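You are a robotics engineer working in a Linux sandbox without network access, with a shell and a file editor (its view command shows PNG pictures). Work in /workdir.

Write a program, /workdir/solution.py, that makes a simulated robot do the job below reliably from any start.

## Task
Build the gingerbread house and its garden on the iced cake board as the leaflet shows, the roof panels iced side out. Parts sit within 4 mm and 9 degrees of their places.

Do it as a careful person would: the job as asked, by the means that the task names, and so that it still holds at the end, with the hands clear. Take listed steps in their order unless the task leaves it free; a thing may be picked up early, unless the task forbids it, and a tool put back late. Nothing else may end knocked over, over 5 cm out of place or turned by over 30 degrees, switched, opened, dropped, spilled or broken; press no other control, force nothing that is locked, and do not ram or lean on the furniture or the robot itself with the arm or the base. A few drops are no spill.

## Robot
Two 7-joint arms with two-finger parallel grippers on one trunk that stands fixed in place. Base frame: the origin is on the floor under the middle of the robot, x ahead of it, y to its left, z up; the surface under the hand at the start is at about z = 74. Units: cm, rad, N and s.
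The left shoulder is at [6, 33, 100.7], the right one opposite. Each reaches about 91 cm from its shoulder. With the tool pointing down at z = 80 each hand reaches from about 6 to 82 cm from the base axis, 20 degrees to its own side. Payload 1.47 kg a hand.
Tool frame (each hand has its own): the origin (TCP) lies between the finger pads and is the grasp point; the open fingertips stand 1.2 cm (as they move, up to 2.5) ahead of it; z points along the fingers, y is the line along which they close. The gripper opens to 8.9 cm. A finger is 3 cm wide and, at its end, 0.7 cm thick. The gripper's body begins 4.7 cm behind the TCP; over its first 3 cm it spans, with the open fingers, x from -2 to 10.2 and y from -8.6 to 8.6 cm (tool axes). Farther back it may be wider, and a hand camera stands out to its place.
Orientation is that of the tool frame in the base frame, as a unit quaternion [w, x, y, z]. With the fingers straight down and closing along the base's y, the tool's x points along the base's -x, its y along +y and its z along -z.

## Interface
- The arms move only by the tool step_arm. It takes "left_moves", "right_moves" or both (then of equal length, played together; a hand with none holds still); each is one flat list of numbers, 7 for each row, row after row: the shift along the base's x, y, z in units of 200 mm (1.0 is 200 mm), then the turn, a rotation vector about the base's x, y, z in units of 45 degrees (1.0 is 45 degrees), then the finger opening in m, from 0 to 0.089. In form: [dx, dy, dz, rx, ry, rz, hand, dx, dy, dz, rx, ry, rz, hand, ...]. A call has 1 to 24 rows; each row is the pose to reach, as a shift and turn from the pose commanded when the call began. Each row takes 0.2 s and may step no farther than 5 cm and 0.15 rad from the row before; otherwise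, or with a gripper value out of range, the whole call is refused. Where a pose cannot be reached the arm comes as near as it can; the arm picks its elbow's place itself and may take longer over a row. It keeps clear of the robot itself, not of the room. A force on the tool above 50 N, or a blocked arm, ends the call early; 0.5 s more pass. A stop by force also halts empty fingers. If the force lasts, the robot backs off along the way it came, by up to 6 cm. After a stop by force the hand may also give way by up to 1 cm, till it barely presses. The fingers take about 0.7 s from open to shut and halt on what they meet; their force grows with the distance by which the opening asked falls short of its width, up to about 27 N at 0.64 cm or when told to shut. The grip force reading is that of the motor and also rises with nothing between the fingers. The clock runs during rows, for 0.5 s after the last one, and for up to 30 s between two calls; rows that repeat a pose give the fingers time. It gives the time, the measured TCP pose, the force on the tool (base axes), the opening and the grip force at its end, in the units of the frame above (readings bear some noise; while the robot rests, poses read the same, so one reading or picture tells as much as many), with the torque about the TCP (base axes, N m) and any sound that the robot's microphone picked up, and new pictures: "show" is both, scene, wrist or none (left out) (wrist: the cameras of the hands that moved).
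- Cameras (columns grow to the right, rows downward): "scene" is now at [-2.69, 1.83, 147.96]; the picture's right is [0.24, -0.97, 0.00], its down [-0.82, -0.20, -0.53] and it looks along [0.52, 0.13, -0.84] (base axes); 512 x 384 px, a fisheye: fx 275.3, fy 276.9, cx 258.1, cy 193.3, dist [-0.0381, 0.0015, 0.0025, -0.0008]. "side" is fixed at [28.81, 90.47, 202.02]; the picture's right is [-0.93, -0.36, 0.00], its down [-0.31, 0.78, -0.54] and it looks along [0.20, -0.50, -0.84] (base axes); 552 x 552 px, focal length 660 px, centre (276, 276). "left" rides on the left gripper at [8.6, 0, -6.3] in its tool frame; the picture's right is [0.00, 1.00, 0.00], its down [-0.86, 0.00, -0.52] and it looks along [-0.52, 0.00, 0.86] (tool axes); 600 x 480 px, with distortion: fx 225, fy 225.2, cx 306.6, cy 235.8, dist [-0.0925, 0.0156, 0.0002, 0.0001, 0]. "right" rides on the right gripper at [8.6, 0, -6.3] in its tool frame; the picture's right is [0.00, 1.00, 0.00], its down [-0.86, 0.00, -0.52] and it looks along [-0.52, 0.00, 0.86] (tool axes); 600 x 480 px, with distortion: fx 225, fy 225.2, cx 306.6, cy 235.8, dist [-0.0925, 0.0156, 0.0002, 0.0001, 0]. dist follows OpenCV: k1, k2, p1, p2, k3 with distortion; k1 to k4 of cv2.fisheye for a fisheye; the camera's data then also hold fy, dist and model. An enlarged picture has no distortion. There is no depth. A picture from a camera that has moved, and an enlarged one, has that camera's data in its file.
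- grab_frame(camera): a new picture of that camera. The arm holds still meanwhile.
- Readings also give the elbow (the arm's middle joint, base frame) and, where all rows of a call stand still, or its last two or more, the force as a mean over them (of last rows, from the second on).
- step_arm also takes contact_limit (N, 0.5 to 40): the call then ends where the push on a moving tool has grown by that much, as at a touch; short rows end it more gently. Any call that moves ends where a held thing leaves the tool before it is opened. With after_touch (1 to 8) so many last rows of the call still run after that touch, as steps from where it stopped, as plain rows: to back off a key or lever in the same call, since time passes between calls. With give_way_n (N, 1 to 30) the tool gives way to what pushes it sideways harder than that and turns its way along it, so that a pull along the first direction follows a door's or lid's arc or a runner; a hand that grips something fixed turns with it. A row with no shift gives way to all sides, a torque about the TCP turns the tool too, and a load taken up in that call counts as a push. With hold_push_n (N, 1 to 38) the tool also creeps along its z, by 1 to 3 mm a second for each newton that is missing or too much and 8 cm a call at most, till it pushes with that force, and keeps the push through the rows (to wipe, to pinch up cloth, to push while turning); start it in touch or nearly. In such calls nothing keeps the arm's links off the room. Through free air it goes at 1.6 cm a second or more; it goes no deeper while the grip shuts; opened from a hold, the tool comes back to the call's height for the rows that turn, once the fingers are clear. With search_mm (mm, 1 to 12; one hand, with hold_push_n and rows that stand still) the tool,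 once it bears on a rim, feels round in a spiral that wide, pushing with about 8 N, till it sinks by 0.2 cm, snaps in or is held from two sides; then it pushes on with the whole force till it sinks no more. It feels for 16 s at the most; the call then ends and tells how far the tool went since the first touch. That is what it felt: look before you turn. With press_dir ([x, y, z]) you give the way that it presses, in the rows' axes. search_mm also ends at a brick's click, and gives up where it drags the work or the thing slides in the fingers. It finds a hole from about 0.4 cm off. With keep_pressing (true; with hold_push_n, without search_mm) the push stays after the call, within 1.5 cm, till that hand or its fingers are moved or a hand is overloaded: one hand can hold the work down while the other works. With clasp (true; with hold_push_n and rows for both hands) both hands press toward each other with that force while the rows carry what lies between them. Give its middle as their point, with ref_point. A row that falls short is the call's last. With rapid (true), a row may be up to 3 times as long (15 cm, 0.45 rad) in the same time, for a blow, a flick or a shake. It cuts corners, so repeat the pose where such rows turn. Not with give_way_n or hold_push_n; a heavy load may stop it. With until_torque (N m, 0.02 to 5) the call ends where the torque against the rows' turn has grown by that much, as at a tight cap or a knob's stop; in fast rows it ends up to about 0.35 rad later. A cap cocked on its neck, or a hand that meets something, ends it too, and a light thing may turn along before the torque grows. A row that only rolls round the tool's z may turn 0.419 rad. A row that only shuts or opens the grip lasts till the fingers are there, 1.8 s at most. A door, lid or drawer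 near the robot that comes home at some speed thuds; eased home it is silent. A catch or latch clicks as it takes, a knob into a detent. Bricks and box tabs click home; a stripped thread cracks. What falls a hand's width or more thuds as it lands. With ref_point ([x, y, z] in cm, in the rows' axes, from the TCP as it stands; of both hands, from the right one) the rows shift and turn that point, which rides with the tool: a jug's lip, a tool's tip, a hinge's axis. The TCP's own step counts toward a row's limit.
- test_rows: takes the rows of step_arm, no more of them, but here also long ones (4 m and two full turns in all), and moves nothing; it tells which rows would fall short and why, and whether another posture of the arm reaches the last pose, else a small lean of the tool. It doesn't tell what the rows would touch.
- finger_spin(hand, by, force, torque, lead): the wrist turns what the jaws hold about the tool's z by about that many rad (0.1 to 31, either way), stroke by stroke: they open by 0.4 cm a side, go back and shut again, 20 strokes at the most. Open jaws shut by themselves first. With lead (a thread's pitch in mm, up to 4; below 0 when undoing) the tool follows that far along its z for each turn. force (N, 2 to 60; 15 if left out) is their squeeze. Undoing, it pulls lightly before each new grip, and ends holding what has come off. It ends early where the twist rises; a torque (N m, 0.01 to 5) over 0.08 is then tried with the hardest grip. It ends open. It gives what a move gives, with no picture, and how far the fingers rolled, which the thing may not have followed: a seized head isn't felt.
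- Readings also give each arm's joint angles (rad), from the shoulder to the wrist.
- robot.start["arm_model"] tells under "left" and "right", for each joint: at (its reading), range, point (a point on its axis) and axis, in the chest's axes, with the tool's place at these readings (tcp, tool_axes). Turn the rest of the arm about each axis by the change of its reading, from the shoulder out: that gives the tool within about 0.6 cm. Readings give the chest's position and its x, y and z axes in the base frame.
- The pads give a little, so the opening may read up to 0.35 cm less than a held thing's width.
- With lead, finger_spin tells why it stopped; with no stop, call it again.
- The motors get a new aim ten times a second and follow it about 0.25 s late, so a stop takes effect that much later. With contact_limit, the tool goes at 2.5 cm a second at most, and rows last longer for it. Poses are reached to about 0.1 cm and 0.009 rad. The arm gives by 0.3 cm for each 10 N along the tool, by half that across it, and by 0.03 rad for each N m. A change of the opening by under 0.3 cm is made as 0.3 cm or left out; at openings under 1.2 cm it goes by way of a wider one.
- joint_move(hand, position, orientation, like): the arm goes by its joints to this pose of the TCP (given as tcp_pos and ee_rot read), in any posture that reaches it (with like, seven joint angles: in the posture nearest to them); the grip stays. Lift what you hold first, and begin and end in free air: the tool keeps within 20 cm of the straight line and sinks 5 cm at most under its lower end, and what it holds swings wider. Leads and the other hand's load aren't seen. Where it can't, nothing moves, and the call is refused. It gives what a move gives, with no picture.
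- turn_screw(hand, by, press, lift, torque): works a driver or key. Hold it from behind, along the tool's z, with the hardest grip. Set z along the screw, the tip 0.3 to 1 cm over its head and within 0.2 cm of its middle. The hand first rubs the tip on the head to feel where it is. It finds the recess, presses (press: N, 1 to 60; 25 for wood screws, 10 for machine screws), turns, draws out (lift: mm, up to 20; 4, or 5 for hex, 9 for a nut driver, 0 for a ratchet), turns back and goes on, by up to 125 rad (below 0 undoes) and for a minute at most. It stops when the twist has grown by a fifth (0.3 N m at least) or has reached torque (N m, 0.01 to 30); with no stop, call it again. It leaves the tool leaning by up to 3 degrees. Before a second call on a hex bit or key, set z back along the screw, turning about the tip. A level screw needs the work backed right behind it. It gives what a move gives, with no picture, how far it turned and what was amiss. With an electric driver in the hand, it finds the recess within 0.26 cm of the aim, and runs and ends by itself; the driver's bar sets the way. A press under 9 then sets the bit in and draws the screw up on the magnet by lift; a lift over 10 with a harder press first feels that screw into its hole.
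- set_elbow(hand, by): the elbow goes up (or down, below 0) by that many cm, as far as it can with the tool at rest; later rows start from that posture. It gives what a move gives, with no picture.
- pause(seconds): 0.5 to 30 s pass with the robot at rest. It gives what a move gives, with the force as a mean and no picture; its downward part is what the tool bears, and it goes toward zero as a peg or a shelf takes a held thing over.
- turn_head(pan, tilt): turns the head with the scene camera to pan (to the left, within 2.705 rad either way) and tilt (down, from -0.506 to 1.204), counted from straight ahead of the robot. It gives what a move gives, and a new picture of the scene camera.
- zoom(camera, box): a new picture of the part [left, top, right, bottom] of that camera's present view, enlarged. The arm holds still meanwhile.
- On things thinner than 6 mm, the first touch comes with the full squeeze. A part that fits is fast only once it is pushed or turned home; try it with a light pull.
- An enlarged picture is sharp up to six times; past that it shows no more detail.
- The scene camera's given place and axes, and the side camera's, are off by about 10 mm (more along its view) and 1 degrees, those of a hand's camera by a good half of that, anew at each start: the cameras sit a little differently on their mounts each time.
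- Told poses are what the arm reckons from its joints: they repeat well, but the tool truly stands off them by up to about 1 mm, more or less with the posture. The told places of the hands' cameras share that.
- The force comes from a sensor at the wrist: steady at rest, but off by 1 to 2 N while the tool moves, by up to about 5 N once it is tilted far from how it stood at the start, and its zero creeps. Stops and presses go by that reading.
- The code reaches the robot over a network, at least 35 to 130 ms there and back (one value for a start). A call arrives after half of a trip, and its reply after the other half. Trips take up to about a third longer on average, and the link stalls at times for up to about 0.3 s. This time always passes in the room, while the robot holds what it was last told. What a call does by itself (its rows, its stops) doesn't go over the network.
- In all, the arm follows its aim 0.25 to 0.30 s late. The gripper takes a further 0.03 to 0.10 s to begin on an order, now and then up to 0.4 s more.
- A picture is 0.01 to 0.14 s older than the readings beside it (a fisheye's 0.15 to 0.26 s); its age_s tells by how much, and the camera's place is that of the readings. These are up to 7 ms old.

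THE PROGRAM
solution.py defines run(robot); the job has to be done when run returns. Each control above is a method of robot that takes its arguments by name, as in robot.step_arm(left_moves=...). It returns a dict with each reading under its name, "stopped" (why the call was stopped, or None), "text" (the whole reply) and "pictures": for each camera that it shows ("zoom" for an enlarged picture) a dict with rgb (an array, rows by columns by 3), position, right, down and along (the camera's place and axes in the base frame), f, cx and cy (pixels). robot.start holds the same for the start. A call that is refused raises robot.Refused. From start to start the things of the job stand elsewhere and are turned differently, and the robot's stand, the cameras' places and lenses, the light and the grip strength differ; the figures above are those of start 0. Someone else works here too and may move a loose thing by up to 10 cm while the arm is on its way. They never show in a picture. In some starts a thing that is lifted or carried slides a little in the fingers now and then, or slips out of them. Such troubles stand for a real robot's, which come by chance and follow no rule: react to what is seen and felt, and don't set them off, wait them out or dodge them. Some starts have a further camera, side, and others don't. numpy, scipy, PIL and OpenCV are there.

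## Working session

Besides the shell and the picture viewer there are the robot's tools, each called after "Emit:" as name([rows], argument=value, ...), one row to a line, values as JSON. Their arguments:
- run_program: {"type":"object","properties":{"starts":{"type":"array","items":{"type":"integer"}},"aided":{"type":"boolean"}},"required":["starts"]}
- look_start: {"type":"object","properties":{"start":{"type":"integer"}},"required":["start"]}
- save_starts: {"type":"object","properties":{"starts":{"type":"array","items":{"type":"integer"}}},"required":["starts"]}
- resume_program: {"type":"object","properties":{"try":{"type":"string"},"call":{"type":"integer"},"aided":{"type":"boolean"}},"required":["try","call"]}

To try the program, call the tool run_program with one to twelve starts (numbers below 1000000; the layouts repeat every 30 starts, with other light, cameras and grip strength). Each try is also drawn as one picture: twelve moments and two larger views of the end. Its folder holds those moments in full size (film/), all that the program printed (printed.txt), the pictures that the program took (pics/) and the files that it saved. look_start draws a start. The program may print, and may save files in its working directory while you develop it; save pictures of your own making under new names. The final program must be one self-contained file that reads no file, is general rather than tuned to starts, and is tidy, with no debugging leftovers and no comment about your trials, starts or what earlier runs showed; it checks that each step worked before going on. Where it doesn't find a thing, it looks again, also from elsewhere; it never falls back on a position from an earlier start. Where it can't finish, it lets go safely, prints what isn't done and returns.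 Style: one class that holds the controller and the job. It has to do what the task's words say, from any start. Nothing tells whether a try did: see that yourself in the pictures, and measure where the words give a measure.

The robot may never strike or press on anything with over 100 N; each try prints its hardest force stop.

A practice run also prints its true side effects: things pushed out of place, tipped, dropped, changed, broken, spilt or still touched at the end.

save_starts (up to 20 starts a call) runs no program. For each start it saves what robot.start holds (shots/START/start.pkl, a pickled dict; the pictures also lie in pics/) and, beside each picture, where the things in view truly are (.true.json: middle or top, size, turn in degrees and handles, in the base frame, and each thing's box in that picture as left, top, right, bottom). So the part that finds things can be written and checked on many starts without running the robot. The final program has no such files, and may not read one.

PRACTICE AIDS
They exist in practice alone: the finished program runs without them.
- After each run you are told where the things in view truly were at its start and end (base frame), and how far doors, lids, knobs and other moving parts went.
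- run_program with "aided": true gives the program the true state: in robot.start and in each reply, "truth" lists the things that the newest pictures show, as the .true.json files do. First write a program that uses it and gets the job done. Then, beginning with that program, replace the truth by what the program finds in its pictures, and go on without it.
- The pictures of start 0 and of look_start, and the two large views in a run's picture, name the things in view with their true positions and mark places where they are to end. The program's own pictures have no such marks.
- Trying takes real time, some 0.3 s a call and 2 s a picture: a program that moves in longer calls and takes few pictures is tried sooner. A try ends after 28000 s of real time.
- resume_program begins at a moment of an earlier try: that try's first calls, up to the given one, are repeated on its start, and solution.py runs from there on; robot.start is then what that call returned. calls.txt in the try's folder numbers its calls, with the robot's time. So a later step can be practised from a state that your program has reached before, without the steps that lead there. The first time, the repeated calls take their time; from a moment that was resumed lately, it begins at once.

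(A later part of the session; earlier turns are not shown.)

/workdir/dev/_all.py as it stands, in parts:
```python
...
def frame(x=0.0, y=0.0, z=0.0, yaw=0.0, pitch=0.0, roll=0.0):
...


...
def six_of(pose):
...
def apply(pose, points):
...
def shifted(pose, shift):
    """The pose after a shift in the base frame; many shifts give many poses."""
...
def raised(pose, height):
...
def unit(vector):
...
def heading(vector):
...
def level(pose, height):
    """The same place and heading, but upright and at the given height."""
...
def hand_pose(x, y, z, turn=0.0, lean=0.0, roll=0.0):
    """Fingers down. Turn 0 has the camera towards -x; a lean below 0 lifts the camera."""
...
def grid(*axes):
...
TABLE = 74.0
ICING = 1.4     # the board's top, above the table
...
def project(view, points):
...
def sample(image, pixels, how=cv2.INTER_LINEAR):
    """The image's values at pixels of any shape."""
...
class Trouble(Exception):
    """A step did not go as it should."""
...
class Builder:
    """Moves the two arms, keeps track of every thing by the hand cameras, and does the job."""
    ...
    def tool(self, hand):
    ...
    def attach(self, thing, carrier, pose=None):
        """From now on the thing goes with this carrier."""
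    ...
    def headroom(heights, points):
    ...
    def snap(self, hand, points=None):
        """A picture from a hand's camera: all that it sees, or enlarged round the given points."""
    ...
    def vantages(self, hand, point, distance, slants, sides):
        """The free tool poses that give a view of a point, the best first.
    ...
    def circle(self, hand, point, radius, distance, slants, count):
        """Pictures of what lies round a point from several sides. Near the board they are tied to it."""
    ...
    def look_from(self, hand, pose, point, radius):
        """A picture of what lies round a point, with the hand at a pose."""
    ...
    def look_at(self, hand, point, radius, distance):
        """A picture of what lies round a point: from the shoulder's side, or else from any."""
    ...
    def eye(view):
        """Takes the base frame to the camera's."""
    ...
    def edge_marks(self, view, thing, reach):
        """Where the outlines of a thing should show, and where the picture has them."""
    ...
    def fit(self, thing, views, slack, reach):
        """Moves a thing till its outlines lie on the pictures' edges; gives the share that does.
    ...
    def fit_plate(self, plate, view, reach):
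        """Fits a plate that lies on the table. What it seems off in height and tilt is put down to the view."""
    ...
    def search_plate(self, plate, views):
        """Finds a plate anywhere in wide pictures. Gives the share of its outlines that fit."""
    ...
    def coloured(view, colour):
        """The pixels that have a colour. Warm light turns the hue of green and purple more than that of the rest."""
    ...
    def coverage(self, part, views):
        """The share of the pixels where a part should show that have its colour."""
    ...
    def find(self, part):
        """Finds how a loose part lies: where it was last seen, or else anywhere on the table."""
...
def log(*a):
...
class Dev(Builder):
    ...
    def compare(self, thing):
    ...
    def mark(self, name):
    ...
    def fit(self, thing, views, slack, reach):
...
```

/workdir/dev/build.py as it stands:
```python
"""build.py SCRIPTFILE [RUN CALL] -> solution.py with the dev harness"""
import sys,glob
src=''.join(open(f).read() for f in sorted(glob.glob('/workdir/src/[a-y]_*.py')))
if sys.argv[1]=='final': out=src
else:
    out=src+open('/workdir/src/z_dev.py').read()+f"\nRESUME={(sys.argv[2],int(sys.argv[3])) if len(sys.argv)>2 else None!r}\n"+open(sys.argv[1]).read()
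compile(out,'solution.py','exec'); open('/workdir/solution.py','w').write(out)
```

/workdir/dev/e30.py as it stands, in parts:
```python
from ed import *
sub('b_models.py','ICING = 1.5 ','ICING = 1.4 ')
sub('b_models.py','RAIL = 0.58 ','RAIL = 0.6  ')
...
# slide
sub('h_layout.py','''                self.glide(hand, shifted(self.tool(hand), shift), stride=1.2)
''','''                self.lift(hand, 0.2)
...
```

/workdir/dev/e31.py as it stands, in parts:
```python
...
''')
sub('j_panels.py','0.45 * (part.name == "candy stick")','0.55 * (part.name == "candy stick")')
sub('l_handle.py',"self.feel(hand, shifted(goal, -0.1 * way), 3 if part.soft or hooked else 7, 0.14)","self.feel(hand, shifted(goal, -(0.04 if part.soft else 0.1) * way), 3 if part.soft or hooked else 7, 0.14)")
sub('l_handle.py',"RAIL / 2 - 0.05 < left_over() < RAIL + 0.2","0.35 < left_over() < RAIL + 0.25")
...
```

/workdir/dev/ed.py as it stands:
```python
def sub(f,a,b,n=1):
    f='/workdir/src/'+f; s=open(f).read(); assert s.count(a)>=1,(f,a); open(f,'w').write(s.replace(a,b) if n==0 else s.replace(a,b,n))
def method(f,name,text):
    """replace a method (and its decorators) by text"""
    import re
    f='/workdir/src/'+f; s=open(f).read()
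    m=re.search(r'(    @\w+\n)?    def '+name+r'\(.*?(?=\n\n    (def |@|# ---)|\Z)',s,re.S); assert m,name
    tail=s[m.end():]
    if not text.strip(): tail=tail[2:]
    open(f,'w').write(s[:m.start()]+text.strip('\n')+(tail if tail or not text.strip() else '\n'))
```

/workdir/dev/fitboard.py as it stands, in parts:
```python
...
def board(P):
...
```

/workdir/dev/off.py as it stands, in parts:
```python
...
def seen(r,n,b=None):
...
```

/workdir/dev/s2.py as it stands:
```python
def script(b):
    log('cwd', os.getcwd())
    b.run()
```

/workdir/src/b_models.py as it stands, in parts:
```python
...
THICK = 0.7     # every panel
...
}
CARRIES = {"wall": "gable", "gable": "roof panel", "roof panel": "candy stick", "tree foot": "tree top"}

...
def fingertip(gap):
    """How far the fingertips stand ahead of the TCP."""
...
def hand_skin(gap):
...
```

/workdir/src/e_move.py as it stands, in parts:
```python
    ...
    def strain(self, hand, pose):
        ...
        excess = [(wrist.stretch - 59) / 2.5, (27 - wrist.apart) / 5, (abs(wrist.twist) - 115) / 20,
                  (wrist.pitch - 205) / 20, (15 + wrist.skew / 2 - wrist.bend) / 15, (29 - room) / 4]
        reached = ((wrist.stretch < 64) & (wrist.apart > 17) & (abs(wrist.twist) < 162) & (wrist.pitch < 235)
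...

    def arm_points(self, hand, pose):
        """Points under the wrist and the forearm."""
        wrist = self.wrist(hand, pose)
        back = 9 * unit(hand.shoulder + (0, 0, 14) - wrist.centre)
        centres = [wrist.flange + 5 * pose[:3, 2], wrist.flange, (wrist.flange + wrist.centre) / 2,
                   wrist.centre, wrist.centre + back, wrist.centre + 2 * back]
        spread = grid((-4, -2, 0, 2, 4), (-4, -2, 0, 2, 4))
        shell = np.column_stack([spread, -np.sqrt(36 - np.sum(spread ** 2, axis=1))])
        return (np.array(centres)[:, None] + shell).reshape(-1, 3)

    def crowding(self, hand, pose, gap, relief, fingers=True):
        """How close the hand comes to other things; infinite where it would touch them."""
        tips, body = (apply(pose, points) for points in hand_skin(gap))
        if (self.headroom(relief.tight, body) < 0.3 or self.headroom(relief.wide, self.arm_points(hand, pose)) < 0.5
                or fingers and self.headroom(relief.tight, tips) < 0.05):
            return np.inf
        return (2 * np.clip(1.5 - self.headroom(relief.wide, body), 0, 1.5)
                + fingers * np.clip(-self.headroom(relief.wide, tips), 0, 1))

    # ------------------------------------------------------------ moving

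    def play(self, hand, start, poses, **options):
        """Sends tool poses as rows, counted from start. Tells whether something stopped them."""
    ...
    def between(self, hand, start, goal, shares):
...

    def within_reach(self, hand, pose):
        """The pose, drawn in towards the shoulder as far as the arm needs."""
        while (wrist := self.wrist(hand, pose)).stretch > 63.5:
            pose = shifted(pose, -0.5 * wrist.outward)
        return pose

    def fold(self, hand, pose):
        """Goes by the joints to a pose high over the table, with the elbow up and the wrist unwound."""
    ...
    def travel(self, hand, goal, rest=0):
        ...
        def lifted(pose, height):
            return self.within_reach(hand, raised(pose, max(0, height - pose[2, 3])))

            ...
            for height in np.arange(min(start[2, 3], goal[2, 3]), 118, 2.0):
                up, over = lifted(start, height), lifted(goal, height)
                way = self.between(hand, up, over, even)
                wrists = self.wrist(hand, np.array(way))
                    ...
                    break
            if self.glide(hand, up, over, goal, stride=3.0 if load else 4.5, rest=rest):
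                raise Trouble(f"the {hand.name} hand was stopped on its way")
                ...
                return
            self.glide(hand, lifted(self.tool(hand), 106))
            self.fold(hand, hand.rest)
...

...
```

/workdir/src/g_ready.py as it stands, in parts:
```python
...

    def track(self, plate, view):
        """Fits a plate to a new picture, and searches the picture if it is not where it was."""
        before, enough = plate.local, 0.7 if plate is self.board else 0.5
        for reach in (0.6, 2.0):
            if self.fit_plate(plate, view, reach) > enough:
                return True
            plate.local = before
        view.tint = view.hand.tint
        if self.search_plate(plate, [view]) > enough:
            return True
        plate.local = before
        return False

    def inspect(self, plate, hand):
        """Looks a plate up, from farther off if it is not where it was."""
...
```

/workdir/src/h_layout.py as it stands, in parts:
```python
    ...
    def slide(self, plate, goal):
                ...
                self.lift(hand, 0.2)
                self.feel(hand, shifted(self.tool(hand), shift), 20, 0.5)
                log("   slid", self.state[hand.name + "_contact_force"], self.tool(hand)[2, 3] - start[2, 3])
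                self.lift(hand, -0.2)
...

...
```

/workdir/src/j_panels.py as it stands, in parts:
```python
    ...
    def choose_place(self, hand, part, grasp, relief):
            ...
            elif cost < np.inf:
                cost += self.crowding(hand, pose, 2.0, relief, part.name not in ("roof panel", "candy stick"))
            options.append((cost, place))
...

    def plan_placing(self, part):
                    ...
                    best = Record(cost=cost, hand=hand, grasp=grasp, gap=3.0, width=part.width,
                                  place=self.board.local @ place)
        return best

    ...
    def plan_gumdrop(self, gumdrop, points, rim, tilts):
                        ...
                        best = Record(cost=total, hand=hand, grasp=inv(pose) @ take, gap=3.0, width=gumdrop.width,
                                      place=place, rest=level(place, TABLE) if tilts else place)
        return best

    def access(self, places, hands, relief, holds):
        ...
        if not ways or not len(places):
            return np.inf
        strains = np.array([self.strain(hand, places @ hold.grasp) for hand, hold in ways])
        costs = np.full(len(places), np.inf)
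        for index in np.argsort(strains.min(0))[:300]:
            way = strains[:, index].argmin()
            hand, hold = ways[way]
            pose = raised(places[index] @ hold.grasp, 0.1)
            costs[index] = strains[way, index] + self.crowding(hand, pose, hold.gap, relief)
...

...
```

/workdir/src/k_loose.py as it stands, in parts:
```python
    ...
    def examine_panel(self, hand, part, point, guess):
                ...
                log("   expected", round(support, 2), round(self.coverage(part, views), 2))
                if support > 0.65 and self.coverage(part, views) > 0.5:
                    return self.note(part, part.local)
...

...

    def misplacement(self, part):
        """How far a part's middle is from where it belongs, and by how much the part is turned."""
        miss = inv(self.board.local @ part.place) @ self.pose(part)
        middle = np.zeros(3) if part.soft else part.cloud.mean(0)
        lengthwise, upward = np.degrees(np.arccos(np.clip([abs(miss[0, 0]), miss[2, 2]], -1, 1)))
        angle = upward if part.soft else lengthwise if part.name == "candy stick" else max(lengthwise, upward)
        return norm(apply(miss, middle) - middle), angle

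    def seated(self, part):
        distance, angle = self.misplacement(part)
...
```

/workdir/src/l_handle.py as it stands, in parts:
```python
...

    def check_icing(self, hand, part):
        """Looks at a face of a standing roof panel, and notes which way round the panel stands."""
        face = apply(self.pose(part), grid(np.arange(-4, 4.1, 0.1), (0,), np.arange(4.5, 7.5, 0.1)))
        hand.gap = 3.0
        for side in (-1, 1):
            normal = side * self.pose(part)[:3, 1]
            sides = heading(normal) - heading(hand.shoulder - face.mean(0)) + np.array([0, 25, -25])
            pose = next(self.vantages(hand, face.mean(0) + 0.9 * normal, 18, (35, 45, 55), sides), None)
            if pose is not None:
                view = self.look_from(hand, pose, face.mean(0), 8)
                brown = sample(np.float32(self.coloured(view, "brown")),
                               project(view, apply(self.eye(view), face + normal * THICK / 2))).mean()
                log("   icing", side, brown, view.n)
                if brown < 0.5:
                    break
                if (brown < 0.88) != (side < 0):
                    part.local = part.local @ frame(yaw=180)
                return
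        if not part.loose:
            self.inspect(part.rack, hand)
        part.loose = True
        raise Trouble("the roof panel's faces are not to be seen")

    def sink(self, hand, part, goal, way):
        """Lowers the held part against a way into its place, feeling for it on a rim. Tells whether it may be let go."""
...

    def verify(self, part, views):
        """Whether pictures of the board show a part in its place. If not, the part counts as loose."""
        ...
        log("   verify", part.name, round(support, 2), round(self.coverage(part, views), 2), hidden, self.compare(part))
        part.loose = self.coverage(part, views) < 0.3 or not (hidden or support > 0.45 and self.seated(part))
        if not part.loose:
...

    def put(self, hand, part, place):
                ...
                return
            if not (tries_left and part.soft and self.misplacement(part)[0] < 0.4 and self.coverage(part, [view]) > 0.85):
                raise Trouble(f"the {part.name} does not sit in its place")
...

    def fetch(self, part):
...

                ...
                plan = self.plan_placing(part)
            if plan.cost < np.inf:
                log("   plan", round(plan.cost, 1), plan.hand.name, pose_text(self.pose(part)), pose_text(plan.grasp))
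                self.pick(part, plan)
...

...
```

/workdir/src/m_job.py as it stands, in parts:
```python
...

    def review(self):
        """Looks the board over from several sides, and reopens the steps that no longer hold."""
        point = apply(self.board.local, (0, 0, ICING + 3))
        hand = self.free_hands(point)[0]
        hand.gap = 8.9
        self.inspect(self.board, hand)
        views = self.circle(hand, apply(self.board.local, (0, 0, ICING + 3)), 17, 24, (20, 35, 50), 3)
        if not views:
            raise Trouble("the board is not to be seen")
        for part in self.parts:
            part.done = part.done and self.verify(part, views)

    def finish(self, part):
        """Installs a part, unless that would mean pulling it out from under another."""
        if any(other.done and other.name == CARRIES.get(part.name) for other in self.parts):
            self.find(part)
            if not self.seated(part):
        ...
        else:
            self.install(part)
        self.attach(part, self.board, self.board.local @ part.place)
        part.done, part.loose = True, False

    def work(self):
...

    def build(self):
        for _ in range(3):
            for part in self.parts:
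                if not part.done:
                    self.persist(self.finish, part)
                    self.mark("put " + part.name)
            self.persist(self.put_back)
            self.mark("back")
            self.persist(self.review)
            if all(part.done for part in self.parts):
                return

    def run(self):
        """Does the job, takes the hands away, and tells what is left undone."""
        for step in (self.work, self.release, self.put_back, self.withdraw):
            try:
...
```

```bash
cd /workdir/dev; cp -r ../src src_bak4; cat > e1.py <<'EOF'
from ed import *
sub('e_move.py','''(15 + wrist.skew / 2 - wrist.bend) / 15, (29 - room) / 4]''','''(15 + wrist.skew / 2 - wrist.bend) / 15, (wrist.skew - 35) / 15,
                  (29 - room) / 4]''')
method('e_move.py','arm_points','''
    def arm_points(self, hand, pose):
        """Points under the wrist and the forearm. A skewed wrist is less well known, and gets more room."""
        wrist = self.wrist(hand, pose)
        back = 9 * unit(hand.shoulder + (0, 0, 14) - wrist.centre)
        centres = [wrist.flange + 5 * pose[:3, 2], wrist.flange, (wrist.flange + wrist.centre) / 2,
                   wrist.centre, wrist.centre + back, wrist.centre + 2 * back]
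        spread = grid(*[np.linspace(-0.7, 0.7, 5)] * 2)
        shell = np.column_stack([spread, -np.sqrt(1 - np.sum(spread ** 2, axis=1))])
        return (np.array(centres)[:, None] + (6.3 + wrist.skew / 15) * shell).reshape(-1, 3)

    def within_reach(self, hand, pose):
        """The pose, drawn in towards the shoulder as far as the arm needs."""
        while (wrist := self.wrist(hand, pose)).stretch > 63.5:
            pose = shifted(pose, -0.5 * wrist.outward)
        return pose

    def shaft(self, hand, pose, rise):
        """The way up from a pose. It bends towards the shoulder where the arm is at full stretch."""
        drift = norm((self.within_reach(hand, raised(pose, rise)) - pose)[:2, 3])
        return [self.within_reach(hand, raised(pose, step)) for step in np.linspace(0, rise, int(drift / 0.9) + 2)[1:]]
''')
s=open('/workdir/src/e_move.py').read()
old='''    def within_reach(self, hand, pose):
        """The pose, drawn in towards the shoulder as far as the arm needs."""
        while (wrist := self.wrist(hand, pose)).stretch > 63.5:
            pose = shifted(pose, -0.5 * wrist.outward)
        return pose

'''
i=s.rindex(old); s=s[:i]+s[i+len(old):]; open('/workdir/src/e_move.py','w').write(s)
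sub('e_move.py','''            return np.inf
        return (2 * np.clip''','''            return np.inf
        for above in self.shaft(hand, pose, 16):
            drift = (above - pose)[:3, 3] * (1, 1, 0)
            points = apply(shifted(above, 0.7 * unit(drift)), np.vstack(hand_skin(gap)))
            if drift.any() and self.headroom(relief.tight, points) < 1.5:
                return np.inf
        return (2 * np.clip''')
sub('e_move.py','''"""How close the hand comes to other things; infinite where it would touch them."""''','''"""How close the hand comes to other things; infinite where it would touch them, there or on its way down."""''')
sub('e_move.py','''            return self.within_reach(hand, raised(pose, max(0, height - pose[2, 3])))''','''            return self.shaft(hand, pose, max(0, height - pose[2, 3]))''')
sub('e_move.py','''                up, over = lifted(start, height), lifted(goal, height)
                way = self.between(hand, up, over, even)''','''                up, down = lifted(start, height), lifted(goal, height)[::-1]
                way = self.between(hand, up[-1], down[0], even)''')
sub('e_move.py','self.glide(hand, up, over, goal,','self.glide(hand, *up, *down, goal,')
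sub('e_move.py','self.glide(hand, lifted(self.tool(hand), 106))','self.glide(hand, *lifted(self.tool(hand), 106))')

method('g_ready.py','track','''
    def track(self, plate, view):
        """Fits a plate to a new picture, and searches the picture if it is not where it was."""
        before, results = plate.local, []
        view.tint = view.hand.tint
        for reach in (0.6, 2.0, None):
            plate.local = before
            support = self.fit_plate(plate, view, reach) if reach else self.search_plate(plate, [view])
            if support > (0.7 if plate is self.board else 0.5):
                return True
            results.append((support, plate.local, view.camera))
        _, plate.local, view.camera = best = max([(0.5, before, view.told), *results], key=lambda result: result[0])
        return best[0] > 0.5
''')

sub('h_layout.py','''                self.feel(hand, shifted(self.tool(hand), shift), 20, 0.5)
''','''                if plate is self.board and any(part.done for part in self.parts):
                    self.glide(hand, shifted(self.tool(hand), shift), stride=2.5)   # a slow pull rattles the roof
                else:
                    self.feel(hand, shifted(self.tool(hand), shift), 20, 0.5)
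''')

method('k_loose.py','misplacement','''
    def misplacement(self, part):
        """How far a part's middle is off, in the frame of its place, and by how much the part is turned."""
        miss = inv(self.board.local @ part.place) @ self.pose(part)
        middle = np.zeros(3) if part.soft else part.cloud.mean(0)
        lengthwise, upward = np.degrees(np.arccos(np.clip([abs(miss[0, 0]), miss[2, 2]], -1, 1)))
        angle = upward if part.soft else lengthwise if part.name == "candy stick" else max(lengthwise, upward)
        return apply(miss, middle) - middle, angle
''')
method('k_loose.py','seated','''
    def seated(self, part, leeway=1.0):
        """Whether a part is in its place. Leeway widens the bounds, as a whole or along each axis of the place."""
        shift, angle = self.misplacement(part)
        log("   misplacement", shift, round(angle, 1))
        bounds = 0.2 if part.soft else np.array([0.27 if part.name in ON_RIDGE else 0.36, 0.38, 0.38])
        return norm(shift / bounds / leeway) < 1 and angle < 5 * np.min(leeway)
''')
sub('b_models.py','''CARRIES = {''','''ON_RIDGE = ("roof panel", "candy stick")      # nothing guides these along the ridge
CARRIES = {''')
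sub('j_panels.py','part.name not in ("roof panel", "candy stick")','part.name not in ON_RIDGE')
sub('k_loose.py','if support > 0.65 and self.coverage','if support > (0.4 if part.name == "candy stick" else 0.6) and self.coverage')

method('l_handle.py','check_icing','''
    def check_icing(self, hand, part):
        """Looks at a face of a standing roof panel, and notes which way round the panel stands."""
        face = apply(self.pose(part), grid(np.arange(-4, 4.1, 0.1), (0,), np.arange(4.5, 7.5, 0.1)))
        hand.gap = 3.0
        for side in (-1, 1):
            normal = side * self.pose(part)[:3, 1]
            sides = heading(normal) - heading(hand.shoulder - face.mean(0)) + np.array([0, 25, -25])
            pose = next(self.vantages(hand, face.mean(0) + 0.9 * normal, 18, (35, 45, 55), sides), None)
            if pose is not None:
                view = self.look_from(hand, pose, face.mean(0), 8)
                pixels = project(view, apply(self.eye(view), face + normal * THICK / 2))
                if sample(np.float32(self.coloured(view, "brown")), pixels).mean() < 0.45:
                    break
                pattern = np.ptp(np.percentile(sample(view.logs, pixels) @ (-1, 0, 1), (25, 90)))
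                log("   icing", side, pattern, view.n)
                if (pattern > 0.25) != (side < 0):
                    part.local = part.local @ frame(yaw=180)
                return
        if not part.loose:
            self.inspect(part.rack, hand)
        part.loose = True
        raise Trouble("the roof panel's faces are not to be seen")
''')
sub('l_handle.py','def verify(self, part, views):','def verify(self, part, views, leeway=1.0):')
sub('l_handle.py','support > 0.45 and self.seated(part))','support > 0.4 and self.seated(part, leeway))')
sub('l_handle.py','self.misplacement(part)[0] < 0.4 and','norm(self.misplacement(part)[0]) < 0.4 and')
sub('l_handle.py','''    def verify(self''','''    def align(self, part):
        """Pushes a roof panel or the stick along the ridge, by the end that stands out, till that is in its place."""
        def pushing(pose, clearance):
            return shifted(self.board.local @ pose, clearance * (self.board.local @ part.place)[:3, 0] * np.sign(off))

        off, roof = self.misplacement(part)[0][0], part.name == "roof panel"
        length = np.ptp(part.bodies[-1][0].verts[:, 0])
        spot = apply(part.place, (np.sign(off) * (length / 2 + FINGER / 2), 0, 2.0 * roof))
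        poses = np.array([hand_pose(*spot, turn, 0, roll) @ frame(z=(0.8 if roof else -0.1) - fingertip(0))
                          for turn in (90, 270) for roll in ((0, -15, 15, -30, 30) if roof else (0,))])
        relief, clearance = self.relief(), abs(off) + 1.0
        options = [(*self.easiest(hand, pushing(poses, clearance), 0, relief), hand) for hand in self.free_hands(spot)]
        cost, start, hand = min(options, key=lambda option: option[0])
        log("   align", round(off, 2), round(cost, 1), hand.name)
        if cost == np.inf:
            return
        pose = inv(self.board.local) @ shifted(start, (pushing(np.eye(4), 0) - pushing(np.eye(4), clearance))[:3, 3])
        hand.gap = 0
        self.travel(hand, self.within_reach(hand, raised(start, 7)), rest=2)
        self.confirm(self.board, hand)
        if not self.feel(hand, pushing(pose, clearance), 3, 0.3):
            self.feel(hand, pushing(pose, 0.03), 4, 0.1)
            self.attach(part, self.board, self.pose(part) @ frame(x=0))
            log("   pushed", six_of(inv(pushing(pose, 0)) @ self.tool(hand)), self.compare(part))
        self.glide(hand, pushing(pose, clearance), stride=0.6)
        self.lift(hand, 7, stride=1.5)

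    def verify(self''')
EOF
python e1.py; sed -n '/def align/,/def verify/p' ../src/l_handle.py | head -3
```

```text
    def align(self, part):
        """Pushes a roof panel or the stick along the ridge, by the end that stands out, till that is in its place."""
        def pushing(pose, clearance):
```

```bash
cd /workdir/dev; cat > e2.py <<'EOF'
from ed import *
method('l_handle.py','align','')
method('l_handle.py','verify','''
    def verify(self, part, views, leeway=1):
        """Whether pictures of the board show a part in its place. If not, the part counts as loose."""
        results = []
        for along in (0, -0.8, 0.8, -1.6, 1.6) if part.name in ON_RIDGE else (0,):
            self.attach(part, self.board, self.board.local @ part.place @ frame(x=along))
            support = self.fit(part, views, (0.3, 0.3, 0.1, 5, 5, 0) if part.soft else (0.4, 0.2, 0.2, 3, 3, 3), 0.5)
            results.append((support, self.coverage(part, views), part.local))
        support, coverage, part.local = max(results, key=lambda result: result[0] + result[1])
        hidden = sum(len(self.edge_marks(view, part, 0.1).points) for view in views) < 20
        log("   verify", part.name, round(support, 2), round(coverage, 2), hidden, self.compare(part))
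        part.loose = coverage < 0.3 or not (hidden or support > 0.35 and self.seated(part, leeway))
        return not part.loose

    def push(self, part, off):
        """Pushes a roof panel or the stick along the ridge by the end that stands out, if a hand gets there."""
        roof, outward = part.name == "roof panel", np.sign(off) * part.place[:3, 0]
        aside = (abs(off) + 1.0) * outward
        end = apply(part.place, (0, 0, 2.0 * roof)) + part.bodies[-1][0].verts[:, 0].max() * outward
        starts = np.array([hand_pose(*end + 1.55 * outward + aside, turn, 0, roll) @ frame(z=0.9 * roof - 2.6)
                           for turn in (90, 270) for roll in ((0, -15, 15, -30, 30) if roof else (0,))])
        relief = self.relief()
        cost, start, hand = min(((*self.easiest(hand, self.board.local @ starts, 0, relief), hand)
                                 for hand in self.hands), key=lambda option: option[0])
        log("   push", round(off, 2), round(cost, 1), hand.name)
        if cost < np.inf:
            hand.gap = 0
            self.travel(hand, self.within_reach(hand, raised(start, 7)), rest=2)
            start = inv(self.board.local) @ start
            self.confirm(self.board, hand)
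            if not self.feel(hand, self.board.local @ start, 3, 0.3):
                self.feel(hand, self.board.local @ shifted(start, -aside), 4, 0.1)
                log("   pushed", six_of(inv(self.board.local @ shifted(start, -aside)) @ self.tool(hand)), self.compare(part))
                self.glide(hand, self.board.local @ start, stride=0.6)
            self.lift(hand, 7, stride=1.5)

    def centre(self, part):
        """Looks down on a roof panel or the stick, and brings it to the middle of the ridge if it is off."""
        for bound in (0.22, 0.32, 0.38):
            point = apply(self.board.local @ part.place, part.cloud.mean(0)) * (1, 1, 0) + (0, 0, TABLE + 9)
            view = self.look_at(self.free_hands(point)[0], point, 13, 17)
            if not (self.track(self.board, view) and self.verify(part, [view], 1.5)):
                part.loose = True
                break
            off = self.misplacement(part)[0][0]
            if abs(off) < bound:
                return
            self.push(part, off)
        part.loose = True
        raise Trouble(f"the {part.name} is not on the middle of the ridge")
''')
method('k_loose.py','seated','''
    def seated(self, part, leeway=1):
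        """Whether a part is in its place, or only needs a push along the ridge. Leeway widens the bounds."""
        shift, angle = self.misplacement(part)
        log("   misplacement", shift, round(angle, 1))
        shift[0] *= 0.1 if part.name in ON_RIDGE else 1
        return norm(shift) < (0.2 if part.soft else 0.36) * leeway and angle < 5 * leeway
''')
method('m_job.py','review','''
    def review(self):
        """Looks the board over from several sides, and reopens the steps that no longer hold."""
        hand = self.free_hands(self.board.local[:3, 3])[0]
        hand.gap = 8.9
        self.inspect(self.board, hand)
        views = self.circle(hand, apply(self.board.local, (0, 0, ICING + 3)), 17, 24, (20, 35, 50), 3)
        if not views:
            raise Trouble("the board is not to be seen")
        for part in self.parts:
            part.done = self.verify(part, views, 2.2) and abs(self.misplacement(part)[0][0]) < 0.6
            part.loose = not part.done
            if part.done:
                part.local = part.place
        return all(part.done for part in self.parts)
''')
sub('m_job.py','''            self.install(part)
''','''            self.install(part)
        if part.name in ON_RIDGE:
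            self.centre(part)
''')
method('m_job.py','build','''
    def build(self):
        for _ in range(4):
            for part in self.parts:
                if not part.done:
                    self.persist(self.finish, part)
                    self.mark("put " + part.name)
            if self.persist(self.review):
                if not self.drawn:
                    return
                self.persist(self.put_back)
                self.mark("back")
                if self.persist(self.review):
                    return
''')
EOF
python e2.py
cat > t43.py <<'EOF'
from off import *
import re
for d in sorted(glob.glob('/workdir/runs/028_*')):
    r=d.split('/')[-1]; L=open(d+'/log.txt').read(); out=[]
    for m in list(re.finditer(r'fit (candy stick|roof panel) v\[(\d+)\] reach 0.5 support (\S+).*TRUE \[ *\S+ +(\S+)',L))[:5]:
        b,v=seen(r,int(m[2])); b.quiet=1; b.track(b.board,v)
        import builtins; globals_=Builder.verify.__globals__; keep=globals_['log']; globals_['log']=lambda *a:None
        p=[p for p in b.parts if p.name==m[1] and not p.done][0]
        t=time.time(); ok=b.verify(p,[v]); s,a=b.misplacement(p); globals_['log']=keep
        out.append(f"{m[1][:2]} {int(ok)} T {float(m[4]):.2f} m {(p.place[:3,0]*s[0])[1]:.2f} yz {norm(s[1:]):.2f}")
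    print(r[-2:],' | '.join(out), round(time.time()-t,1))
EOF
python t43.py
```

```text
30 ro 1 T -0.21 m -0.26 yz 0.01 | ro 1 T 0.04 m 0.02 yz 0.04 | ca 1 T 0.07 m 0.19 yz 0.05 1.5
31 ro 1 T -0.17 m -0.34 yz 0.13 | ro 1 T -0.08 m -0.16 yz 0.09 | ca 1 T -0.06 m 0.11 yz 0.11 | ca 1 T 1.68 m 1.56 yz 0.07 1.8
32 ro 1 T 0.16 m -0.00 yz 0.12 | ro 1 T 0.15 m -0.01 yz 0.01 | ca 1 T 0.04 m 0.22 yz 0.02 1.3
33 ro 1 T 0.10 m -0.08 yz 0.05 | ro 1 T 0.20 m 0.19 yz 0.03 | ca 1 T 0.10 m -0.03 yz 0.03 | ca 1 T 0.40 m 0.26 yz 0.15 1.5
34 ro 1 T -0.07 m -0.20 yz 0.11 | ca 1 T -0.09 m 0.14 yz 0.02 1.6
35 ro 1 T -0.30 m -0.27 yz 0.20 | ro 1 T 0.04 m 0.08 yz 0.19 | ca 1 T 0.28 m 0.35 yz 0.02 1.5
36 ro 1 T -0.01 m -0.07 yz 0.06 | ro 1 T 0.04 m -0.02 yz 0.04 | ca 1 T 0.12 m 0.25 yz 0.03 1.4
37 ro 1 T 0.32 m 0.22 yz 0.04 | ro 1 T -0.01 m 0.03 yz 0.09 | ca 1 T 0.10 m 0.21 yz 0.03 1.4
38 ro 1 T 0.08 m 0.02 yz 0.10 | ro 1 T 0.05 m -0.09 yz 0.14 | ca 1 T -0.08 m -0.24 yz 0.09 | ca 1 T 0.04 m 0.23 yz 0.10 1.5
39 ro 1 T -0.17 m -0.03 yz 0.07 | ro 1 T -0.14 m -0.23 yz 0.00 | ca 1 T -0.04 m 0.08 yz 0.04 | ca 1 T -1.49 m -1.70 yz 0.12 1.7
```

```bash
cd /workdir/dev; python - <<'EOF'
from ed import *
sub('j_panels.py','''                                      place=place, rest=level(place, TABLE) if tilts else place)''','''                                      place=place, onward=back, rest=level(place, TABLE) if tilts else place)''')
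sub('j_panels.py','''                                  place=self.board.local @ place)
        return best''','''                                  place=self.board.local @ place, onward=onward)
        return best''')
EOF
cat > t44.py <<'EOF'
from off import *
import re
for d in sorted(glob.glob('/workdir/runs/028_*')):
    r=d.split('/')[-1]; L=open(d+'/log.txt').read().split('back')[0]; out=[]
    for m in list(re.finditer(r'plan (\S+) (left|right).*\n(?:.*\n){0,2}?   fit (\w+ gumdrop) v\[(\d+)\]',L))[:5]:
        b,v=seen(r,int(m[4])); p=[p for p in b.parts if p.name==m[3]][0]; t=time.time()
        P=b.plan_placing(p)
        if P.cost<np.inf:
            g=P.place@P.grasp; w=b.wrist(P.hand,g)
            out.append(f"{m[3][:2]} {m[1]}>{P.cost:.1f} on {P.onward:.1f} st{w.stretch:.0f} sk{w.skew:.0f} {time.time()-t:.0f}s")
        else: out.append(f"{m[3][:2]} {m[1]}>inf")
    print(r[-2:],' | '.join(out))
EOF
python t44.py
```

```text
30 ye 4.9>4.6 on 1.0 st42 sk30 1s | re 4.9>4.6 on 1.0 st38 sk30 1s | pu 0.9>0.9 on 0.2 st58 sk0 2s | or 1.8>1.8 on 1.0 st56 sk0 2s
31 ye 5.3>5.0 on 1.4 st38 sk29 1s | re 4.9>4.6 on 1.0 st37 sk30 1s | pu 0.6>0.6 on 0.2 st59 sk0 1s | or 1.1>1.1 on 0.1 st56 sk6 1s
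32 ye 5.3>5.0 on 1.4 st37 sk29 1s | re 5.4>5.1 on 1.4 st60 sk22 1s | pu 6.3>6.3 on 0.1 st57 sk36 0s | or 4.5>4.5 on 0.3 st51 sk29 0s
33 ye 7.4>7.4 on 4.6 st36 sk21 1s | re 12.3>13.2 on 3.2 st42 sk42 0s | pu 1.8>1.8 on 0.2 st50 sk0 1s | or 1.4>1.4 on 1.0 st42 sk0 1s
34 ye 12.8>14.0 on 4.9 st47 sk45 0s | re 13.3>16.2 on 2.3 st40 sk28 1s | pu 8.3>8.3 on 1.4 st48 sk34 0s | or 1.4>1.4 on 1.0 st37 sk0 1s | or 1.4>1.4 on 1.0 st37 sk0 1s
35 ye 5.9>5.6 on 1.0 st45 sk25 2s | re 20.8>20.8 on 8.6 st43 sk15 0s | pu 0.7>0.7 on 0.2 st44 sk0 1s | or 1.1>1.1 on 0.1 st47 sk6 1s
36 ye 6.8>6.8 on 2.1 st61 sk19 1s | re 10.5>10.5 on 2.0 st60 sk21 1s | pu 0.9>0.9 on 0.2 st55 sk0 1s | or 1.1>1.1 on 0.1 st52 sk6 1s
37 ye 14.2>inf | re 6.1>6.1 on 2.5 st61 sk20 1s | pu 4.3>4.0 on 0.2 st36 sk24 1s | or 5.7>5.7 on 1.0 st33 sk35 0s
38 ye 13.1>14.6 on 3.2 st41 sk48 0s | re 4.9>4.6 on 1.0 st58 sk25 1s | pu 0.9>0.9 on 0.2 st41 sk0 2s | or 3.3>3.0 on 0.9 st37 sk1 1s
39 ye 7.8>7.5 on 1.0 st45 sk29 2s | re 4.6>4.6 on 1.0 st49 sk22 1s | pu 0.6>0.6 on 0.2 st45 sk0 1s | or 2.6>2.6 on 1.0 st46 sk11 1s
```

```bash
cd /workdir/dev; python - <<'EOF'
from ed import *
sub('j_panels.py','''place=self.board.local @ place, onward=onward)''','''place=self.board.local @ place)''')
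sub('l_handle.py','''        for _ in range(4):
            if part.loose:
                self.find(part)''','''        for attempt in range(4):
            if part.loose:
                self.find(part)''')
sub('l_handle.py','''            if plan.cost < np.inf:
                log("   plan"''','''            if plan.cost < np.inf and not (part.soft and plan.onward > 3 and attempt == 0 and not part.stuck):
                log("   plan"''')
EOF
cat > s4.py <<'EOF'
def rel(b):
    T=b.state['truth']; g=lambda k: np.array([t['centre'] for t in T if k in t['name']])
    ref=np.vstack([g('tree'),g('wall'),g('gable')]).mean(0); ax=b.board.local[:3,1]
    return np.r_[(g('roof')-ref)@ax,(g('candy')-ref)@ax]
def script(b):
    b.quiet=1
    b.review(); log('REL',rel(b))
    for i,d in ((6,0.9),(4,-0.8),(5,0.7),(6,-1.2),(4,0.7),(5,-0.8)):
        p=b.parts[i]; keep=p.place; p.place=p.place@frame(x=d)
        b.push(p,-d); p.place=keep; b.snap(b.busy); log('REL spoiled',p.name,(keep[:3,0]*d)[1],rel(b))
        b.attach(p,b.board,b.board.local@keep@frame(x=d))
        try: b.centre(p)
        except Trouble as t: log('TROUBLE',t)
        log('REL centred',rel(b))
        b.attach(p,b.board,b.board.local@keep); p.loose=False
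    b.build(); log('REL end',rel(b))
EOF
cd ..; python dev/build.py dev/s4.py 028_start34 532
```

```text
(no output)
```

Emit:
resume_program(try="028_start34", call=532, aided=true)

```text
start 34: the program ran to its end; ended at 1849 s after 205 calls; force stops 0; side effects: none; picture: runs/033_start34/film.png
truly, at the start (base frame, cm): iced cake board middle [66.1, -0.3, 75.0], turned -85.0 degrees; gingerbread wall middle [44.0, 38.6, 78.2], turned -96.0 degrees; gingerbread gable middle [61.3, 30.4, 80.9], turned -96.0 degrees; gingerbread roof panel middle [49.4, 31.6, 79.2], turned -96.0 degrees; tree foot middle [64.4, -26.5, 77.5], turned -88.0 degrees; tree top middle [69.9, -26.3, 78.8], turned -88.0 degrees; gingerbread man middle [58.9, -26.7, 78.1], turned -88.0 degrees; gingerbread fence middle [53.4, -26.4, 76.6], turned -88.0 degrees; gingerbread wall middle [42.8, 25.8, 78.2], turned -96.0 degrees; gingerbread gable middle [66.8, 29.9, 80.9], turned -96.0 degrees; gingerbread roof panel middle [55.1, 31.0, 79.2], turned -96.0 degrees; tree foot middle [64.8, -36.5, 77.5], turned -88.0 degrees; tree top middle [70.3, -36.3, 78.8], turned -88.0 degrees; gingerbread man middle [59.3, -36.7, 78.1], turned -88.0 degrees; gingerbread fence middle [53.8, -37.4, 76.6], turned -88.0 degrees; candy stick middle [56.8, 20.4, 76.3], turned -6.0 degrees
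truly, at the end (base frame, cm): iced cake board middle [65.5, -0.4, 75.0], turned -86.0 degrees; gingerbread wall middle [69.6, 4.5, 78.6], turned -176.0 degrees; gingerbread gable middle [73.5, 0.2, 81.3], turned -86.0 degrees; gingerbread roof panel middle [69.7, 3.2, 84.4], turned -176.0 degrees; tree foot middle [69.1, 10.9, 77.9], turned 5.0 degrees; tree top middle [69.2, 10.9, 79.2], turned -85.0 degrees; gingerbread man middle [60.5, 6.3, 78.5], turned -86.0 degrees; gingerbread fence middle [55.6, 8.1, 77.0], turned -85.0 degrees; gingerbread wall middle [70.3, -4.5, 78.6], turned -176.0 degrees; gingerbread gable middle [66.4, -0.3, 81.3], turned -86.0 degrees; gingerbread roof panel middle [70.2, -3.3, 84.4], turned 4.0 degrees; tree foot middle [70.8, -10.9, 77.9], turned 4.0 degrees; tree top middle [70.9, -10.9, 79.2], turned -86.0 degrees; gingerbread man middle [61.5, -7.6, 78.5], turned -86.0 degrees; gingerbread fence middle [57.0, -10.3, 77.0], turned -86.0 degrees; candy stick middle [69.8, -0.1, 87.8], turned 4.0 degrees
```

```bash
cd /workdir; grep -A1 "verify roof\|verify candy" runs/033_start34/log.txt | grep -v "^--" | sed 's/true-belief.*//' | paste - - | cut -c1-150 | head -24; grep "REL\|push\|TROUBLE\|==\|Trace\|stopped" runs/033_start34/log.txt | sed 's/true-belief.*//' | cut -c1-130
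```

```text
   verify roof panel 0.88 0.89 False  TRUE [ 0.05 -0.1  -0.02] 	   misplacement [0.06 0.31 0.03] 0.5
   verify roof panel 0.94 0.92 False  TRUE [ 0.02 -0.07 -0.02] 	   misplacement [-0.12  0.12 -0.05] 0.7
   verify candy stick 0.82 0.73 False  TRUE [ 0.09  0.01 -0.06] 	   misplacement [-0.29 -0.03 -0.16] 0.5
   verify candy stick 0.66 0.78 False  TRUE [ 0.06  0.81 -0.06] 	   misplacement [0.72 0.05 0.06] 0.1
   verify candy stick 0.82 0.8 False  TRUE [ 0.08 -0.09 -0.06] 	   misplacement [-0.34  0.06 -0.05] 0.3
   verify candy stick 0.69 0.77 False  TRUE [ 0.09  0.01 -0.06] 	   misplacement [-0.11  0.05  0.02] 0.1
   verify roof panel 0.98 0.89 False  TRUE [ 0.03  0.8  -0.02] 	   misplacement [-0.87  0.35 -0.18] 0.3
   verify roof panel 0.94 0.85 False  TRUE [ 0.06 -0.   -0.02] 	   misplacement [ 0.01  0.43 -0.03] 0.5
   verify roof panel 0.95 0.88 False  TRUE [-0.    0.83 -0.02] 	   misplacement [ 0.82  0.21 -0.13] 0.8
   verify roof panel 0.96 0.88 False  TRUE [ 0.04  0.13 -0.02] 	   misplacement [ 0.15  0.2  -0.1 ] 1.0
   verify candy stick 0.64 0.81 False  TRUE [ 0.1  -1.1  -0.06] 	   misplacement [-1.13  0.03 -0.11] 0.4
   verify candy stick 0.68 0.77 False  TRUE [ 0.08 -0.09 -0.06] 	   misplacement [-0.16  0.05  0.07] 0.3
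   verify roof panel 0.86 0.85 False  TRUE [ 0.1  -0.71 -0.02] 	   misplacement [ 0.7   0.4  -0.04] 1.8
   verify roof panel 0.93 0.9 False  TRUE [ 0.06 -0.   -0.02] 	   misplacement [0.02 0.28 0.04] 1.0
   verify roof panel 0.93 0.88 False  TRUE [ 0.08 -0.58 -0.02] 	   misplacement [-0.63  0.2  -0.04] 1.7
   verify roof panel 0.96 0.89 False  TRUE [ 0.03  0.03 -0.02] 	   misplacement [ 0.04  0.2  -0.11] 0.8
   verify roof panel 0.84 0.89 False  TRUE [ 0.06 -0.   -0.02] 	   misplacement [-0.02  0.32  0.02] 0.5
   verify roof panel 0.94 0.91 False  TRUE [ 0.03  0.03 -0.02] 	   misplacement [-0.01  0.11 -0.01] 1.0
   verify candy stick 0.81 0.74 False  TRUE [ 0.08 -0.19 -0.06] 	   misplacement [-0.4  -0.03 -0.17] 0.5
   verify roof panel 0.76 0.9 False  TRUE [-0.02 -0.06 -0.02] 	   misplacement [0.04 0.24 0.  ] 0.7
   verify roof panel 0.93 0.9 False  TRUE [-0.06 -0.01 -0.02] 	   misplacement [-0.    0.17 -0.12] 0.6
   verify candy stick 0.65 0.73 False  TRUE [ 0.   -0.19 -0.06] 	   misplacement [-0.35 -0.09 -0.22] 0.7
REL [-0.12 -0.11 -0.02]
   push -0.9 0.4 left
   pushed [-0.    0.04  0.04  0.34  0.02 -0.2 ]  TRUE [ 0.06 -0.09 -0.06] 
REL spoiled candy stick 0.9 [-0.1  -0.13  0.79]
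   push 0.72 0.6 left
   pushed [-0.04  0.01 -0.03  0.11  0.12 -0.2 ]  TRUE [ 0.08 -0.09 -0.06] 
   push -0.34 0.3 left
   pushed [ 0.06  0.03  0.04  0.35 -0.21 -0.44]  TRUE [ 0.09  0.01 -0.06] 
REL centred [-0.11 -0.12 -0.02]
   push 0.8 1.0 right
   pushed [ 0.07  0.02  0.   -0.04 -0.11  0.08]  TRUE [ 0.04  0.1  -0.02] 
REL spoiled roof panel 0.8 [ 0.77 -0.12  0.38]
   push -0.87 1.0 left
   pushed [ 0.05 -0.08 -0.01  0.03  0.08 -0.  ]  TRUE [ 0.06 -0.   -0.02] 
REL centred [ 0.01 -0.12 -0.01]
   push -0.7 1.1 right
   pushed [ 0.07  0.03 -0.03  0.05 -0.04  0.04]  TRUE [-0.    0.13 -0.02] 
REL spoiled roof panel 0.7 [0.08 0.8  0.39]
   push 0.82 1.0 right
   pushed [-0.04  0.03  0.06 -0.04 -0.05 -0.09]  TRUE [ 0.04  0.13 -0.02] 
REL centred [0.08 0.09 0.09]
   push 1.2 0.4 left
   pushed [ 0.1  -0.01 -0.02  0.02 -0.34  0.02]  TRUE [ 0.1   0.1  -0.06] 
REL spoiled candy stick -1.2 [-0.    0.1  -1.11]
   push -1.13 0.2 left
   pushed [ 0.02  0.   -0.02  0.11  0.01 -0.1 ]  TRUE [ 0.08 -0.09 -0.06] 
REL centred [ 0.09  0.08 -0.12]
   push -0.7 1.0 left
   pushed [-0.04 -0.01  0.1   0.05  0.2   0.32]  TRUE [ 0.1  -0.01 -0.02] 
REL spoiled roof panel -0.7 [-0.69  0.08 -0.5 ]
   push 0.7 1.0 right
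   pushed [-0.06  0.01 -0.   -0.05  0.04  0.04]  TRUE [ 0.06 -0.   -0.02] 
REL centred [-0.02  0.09 -0.12]
   push 0.8 1.0 right
   pushed [ 0.06  0.   -0.03 -0.18  0.03 -0.05]  TRUE [ 0.07  0.12 -0.02] 
REL spoiled roof panel -0.8 [-0.03 -0.61 -0.52]
   push -0.63 1.1 right
   pushed [ 0.03 -0.03  0.02  0.04  0.21  0.09]  TRUE [ 0.04  0.13 -0.02] 
REL centred [-0.02 -0.01 -0.22]
   #717 stopped: stopped in row 8 (right hand): the force on the tool changed by as much as was asked; the 
== #724 t=1822 cpu=175 real=945 back
REL end [-0.03 -0.03 -0.18]
== #737 t=1848 cpu=217 real=1026 end
```

```bash
cd /workdir/dev; python - <<'EOF'
from ed import *
sub('k_loose.py','''        shift[0] *= 0.1 if part.name in ON_RIDGE else 1
''','''        shift *= (0.1, 0.55, 0.75) if part.name in ON_RIDGE else 1
''')
EOF
cd ..; python dev/build.py dev/s2.py
```

```text
(no output)
```

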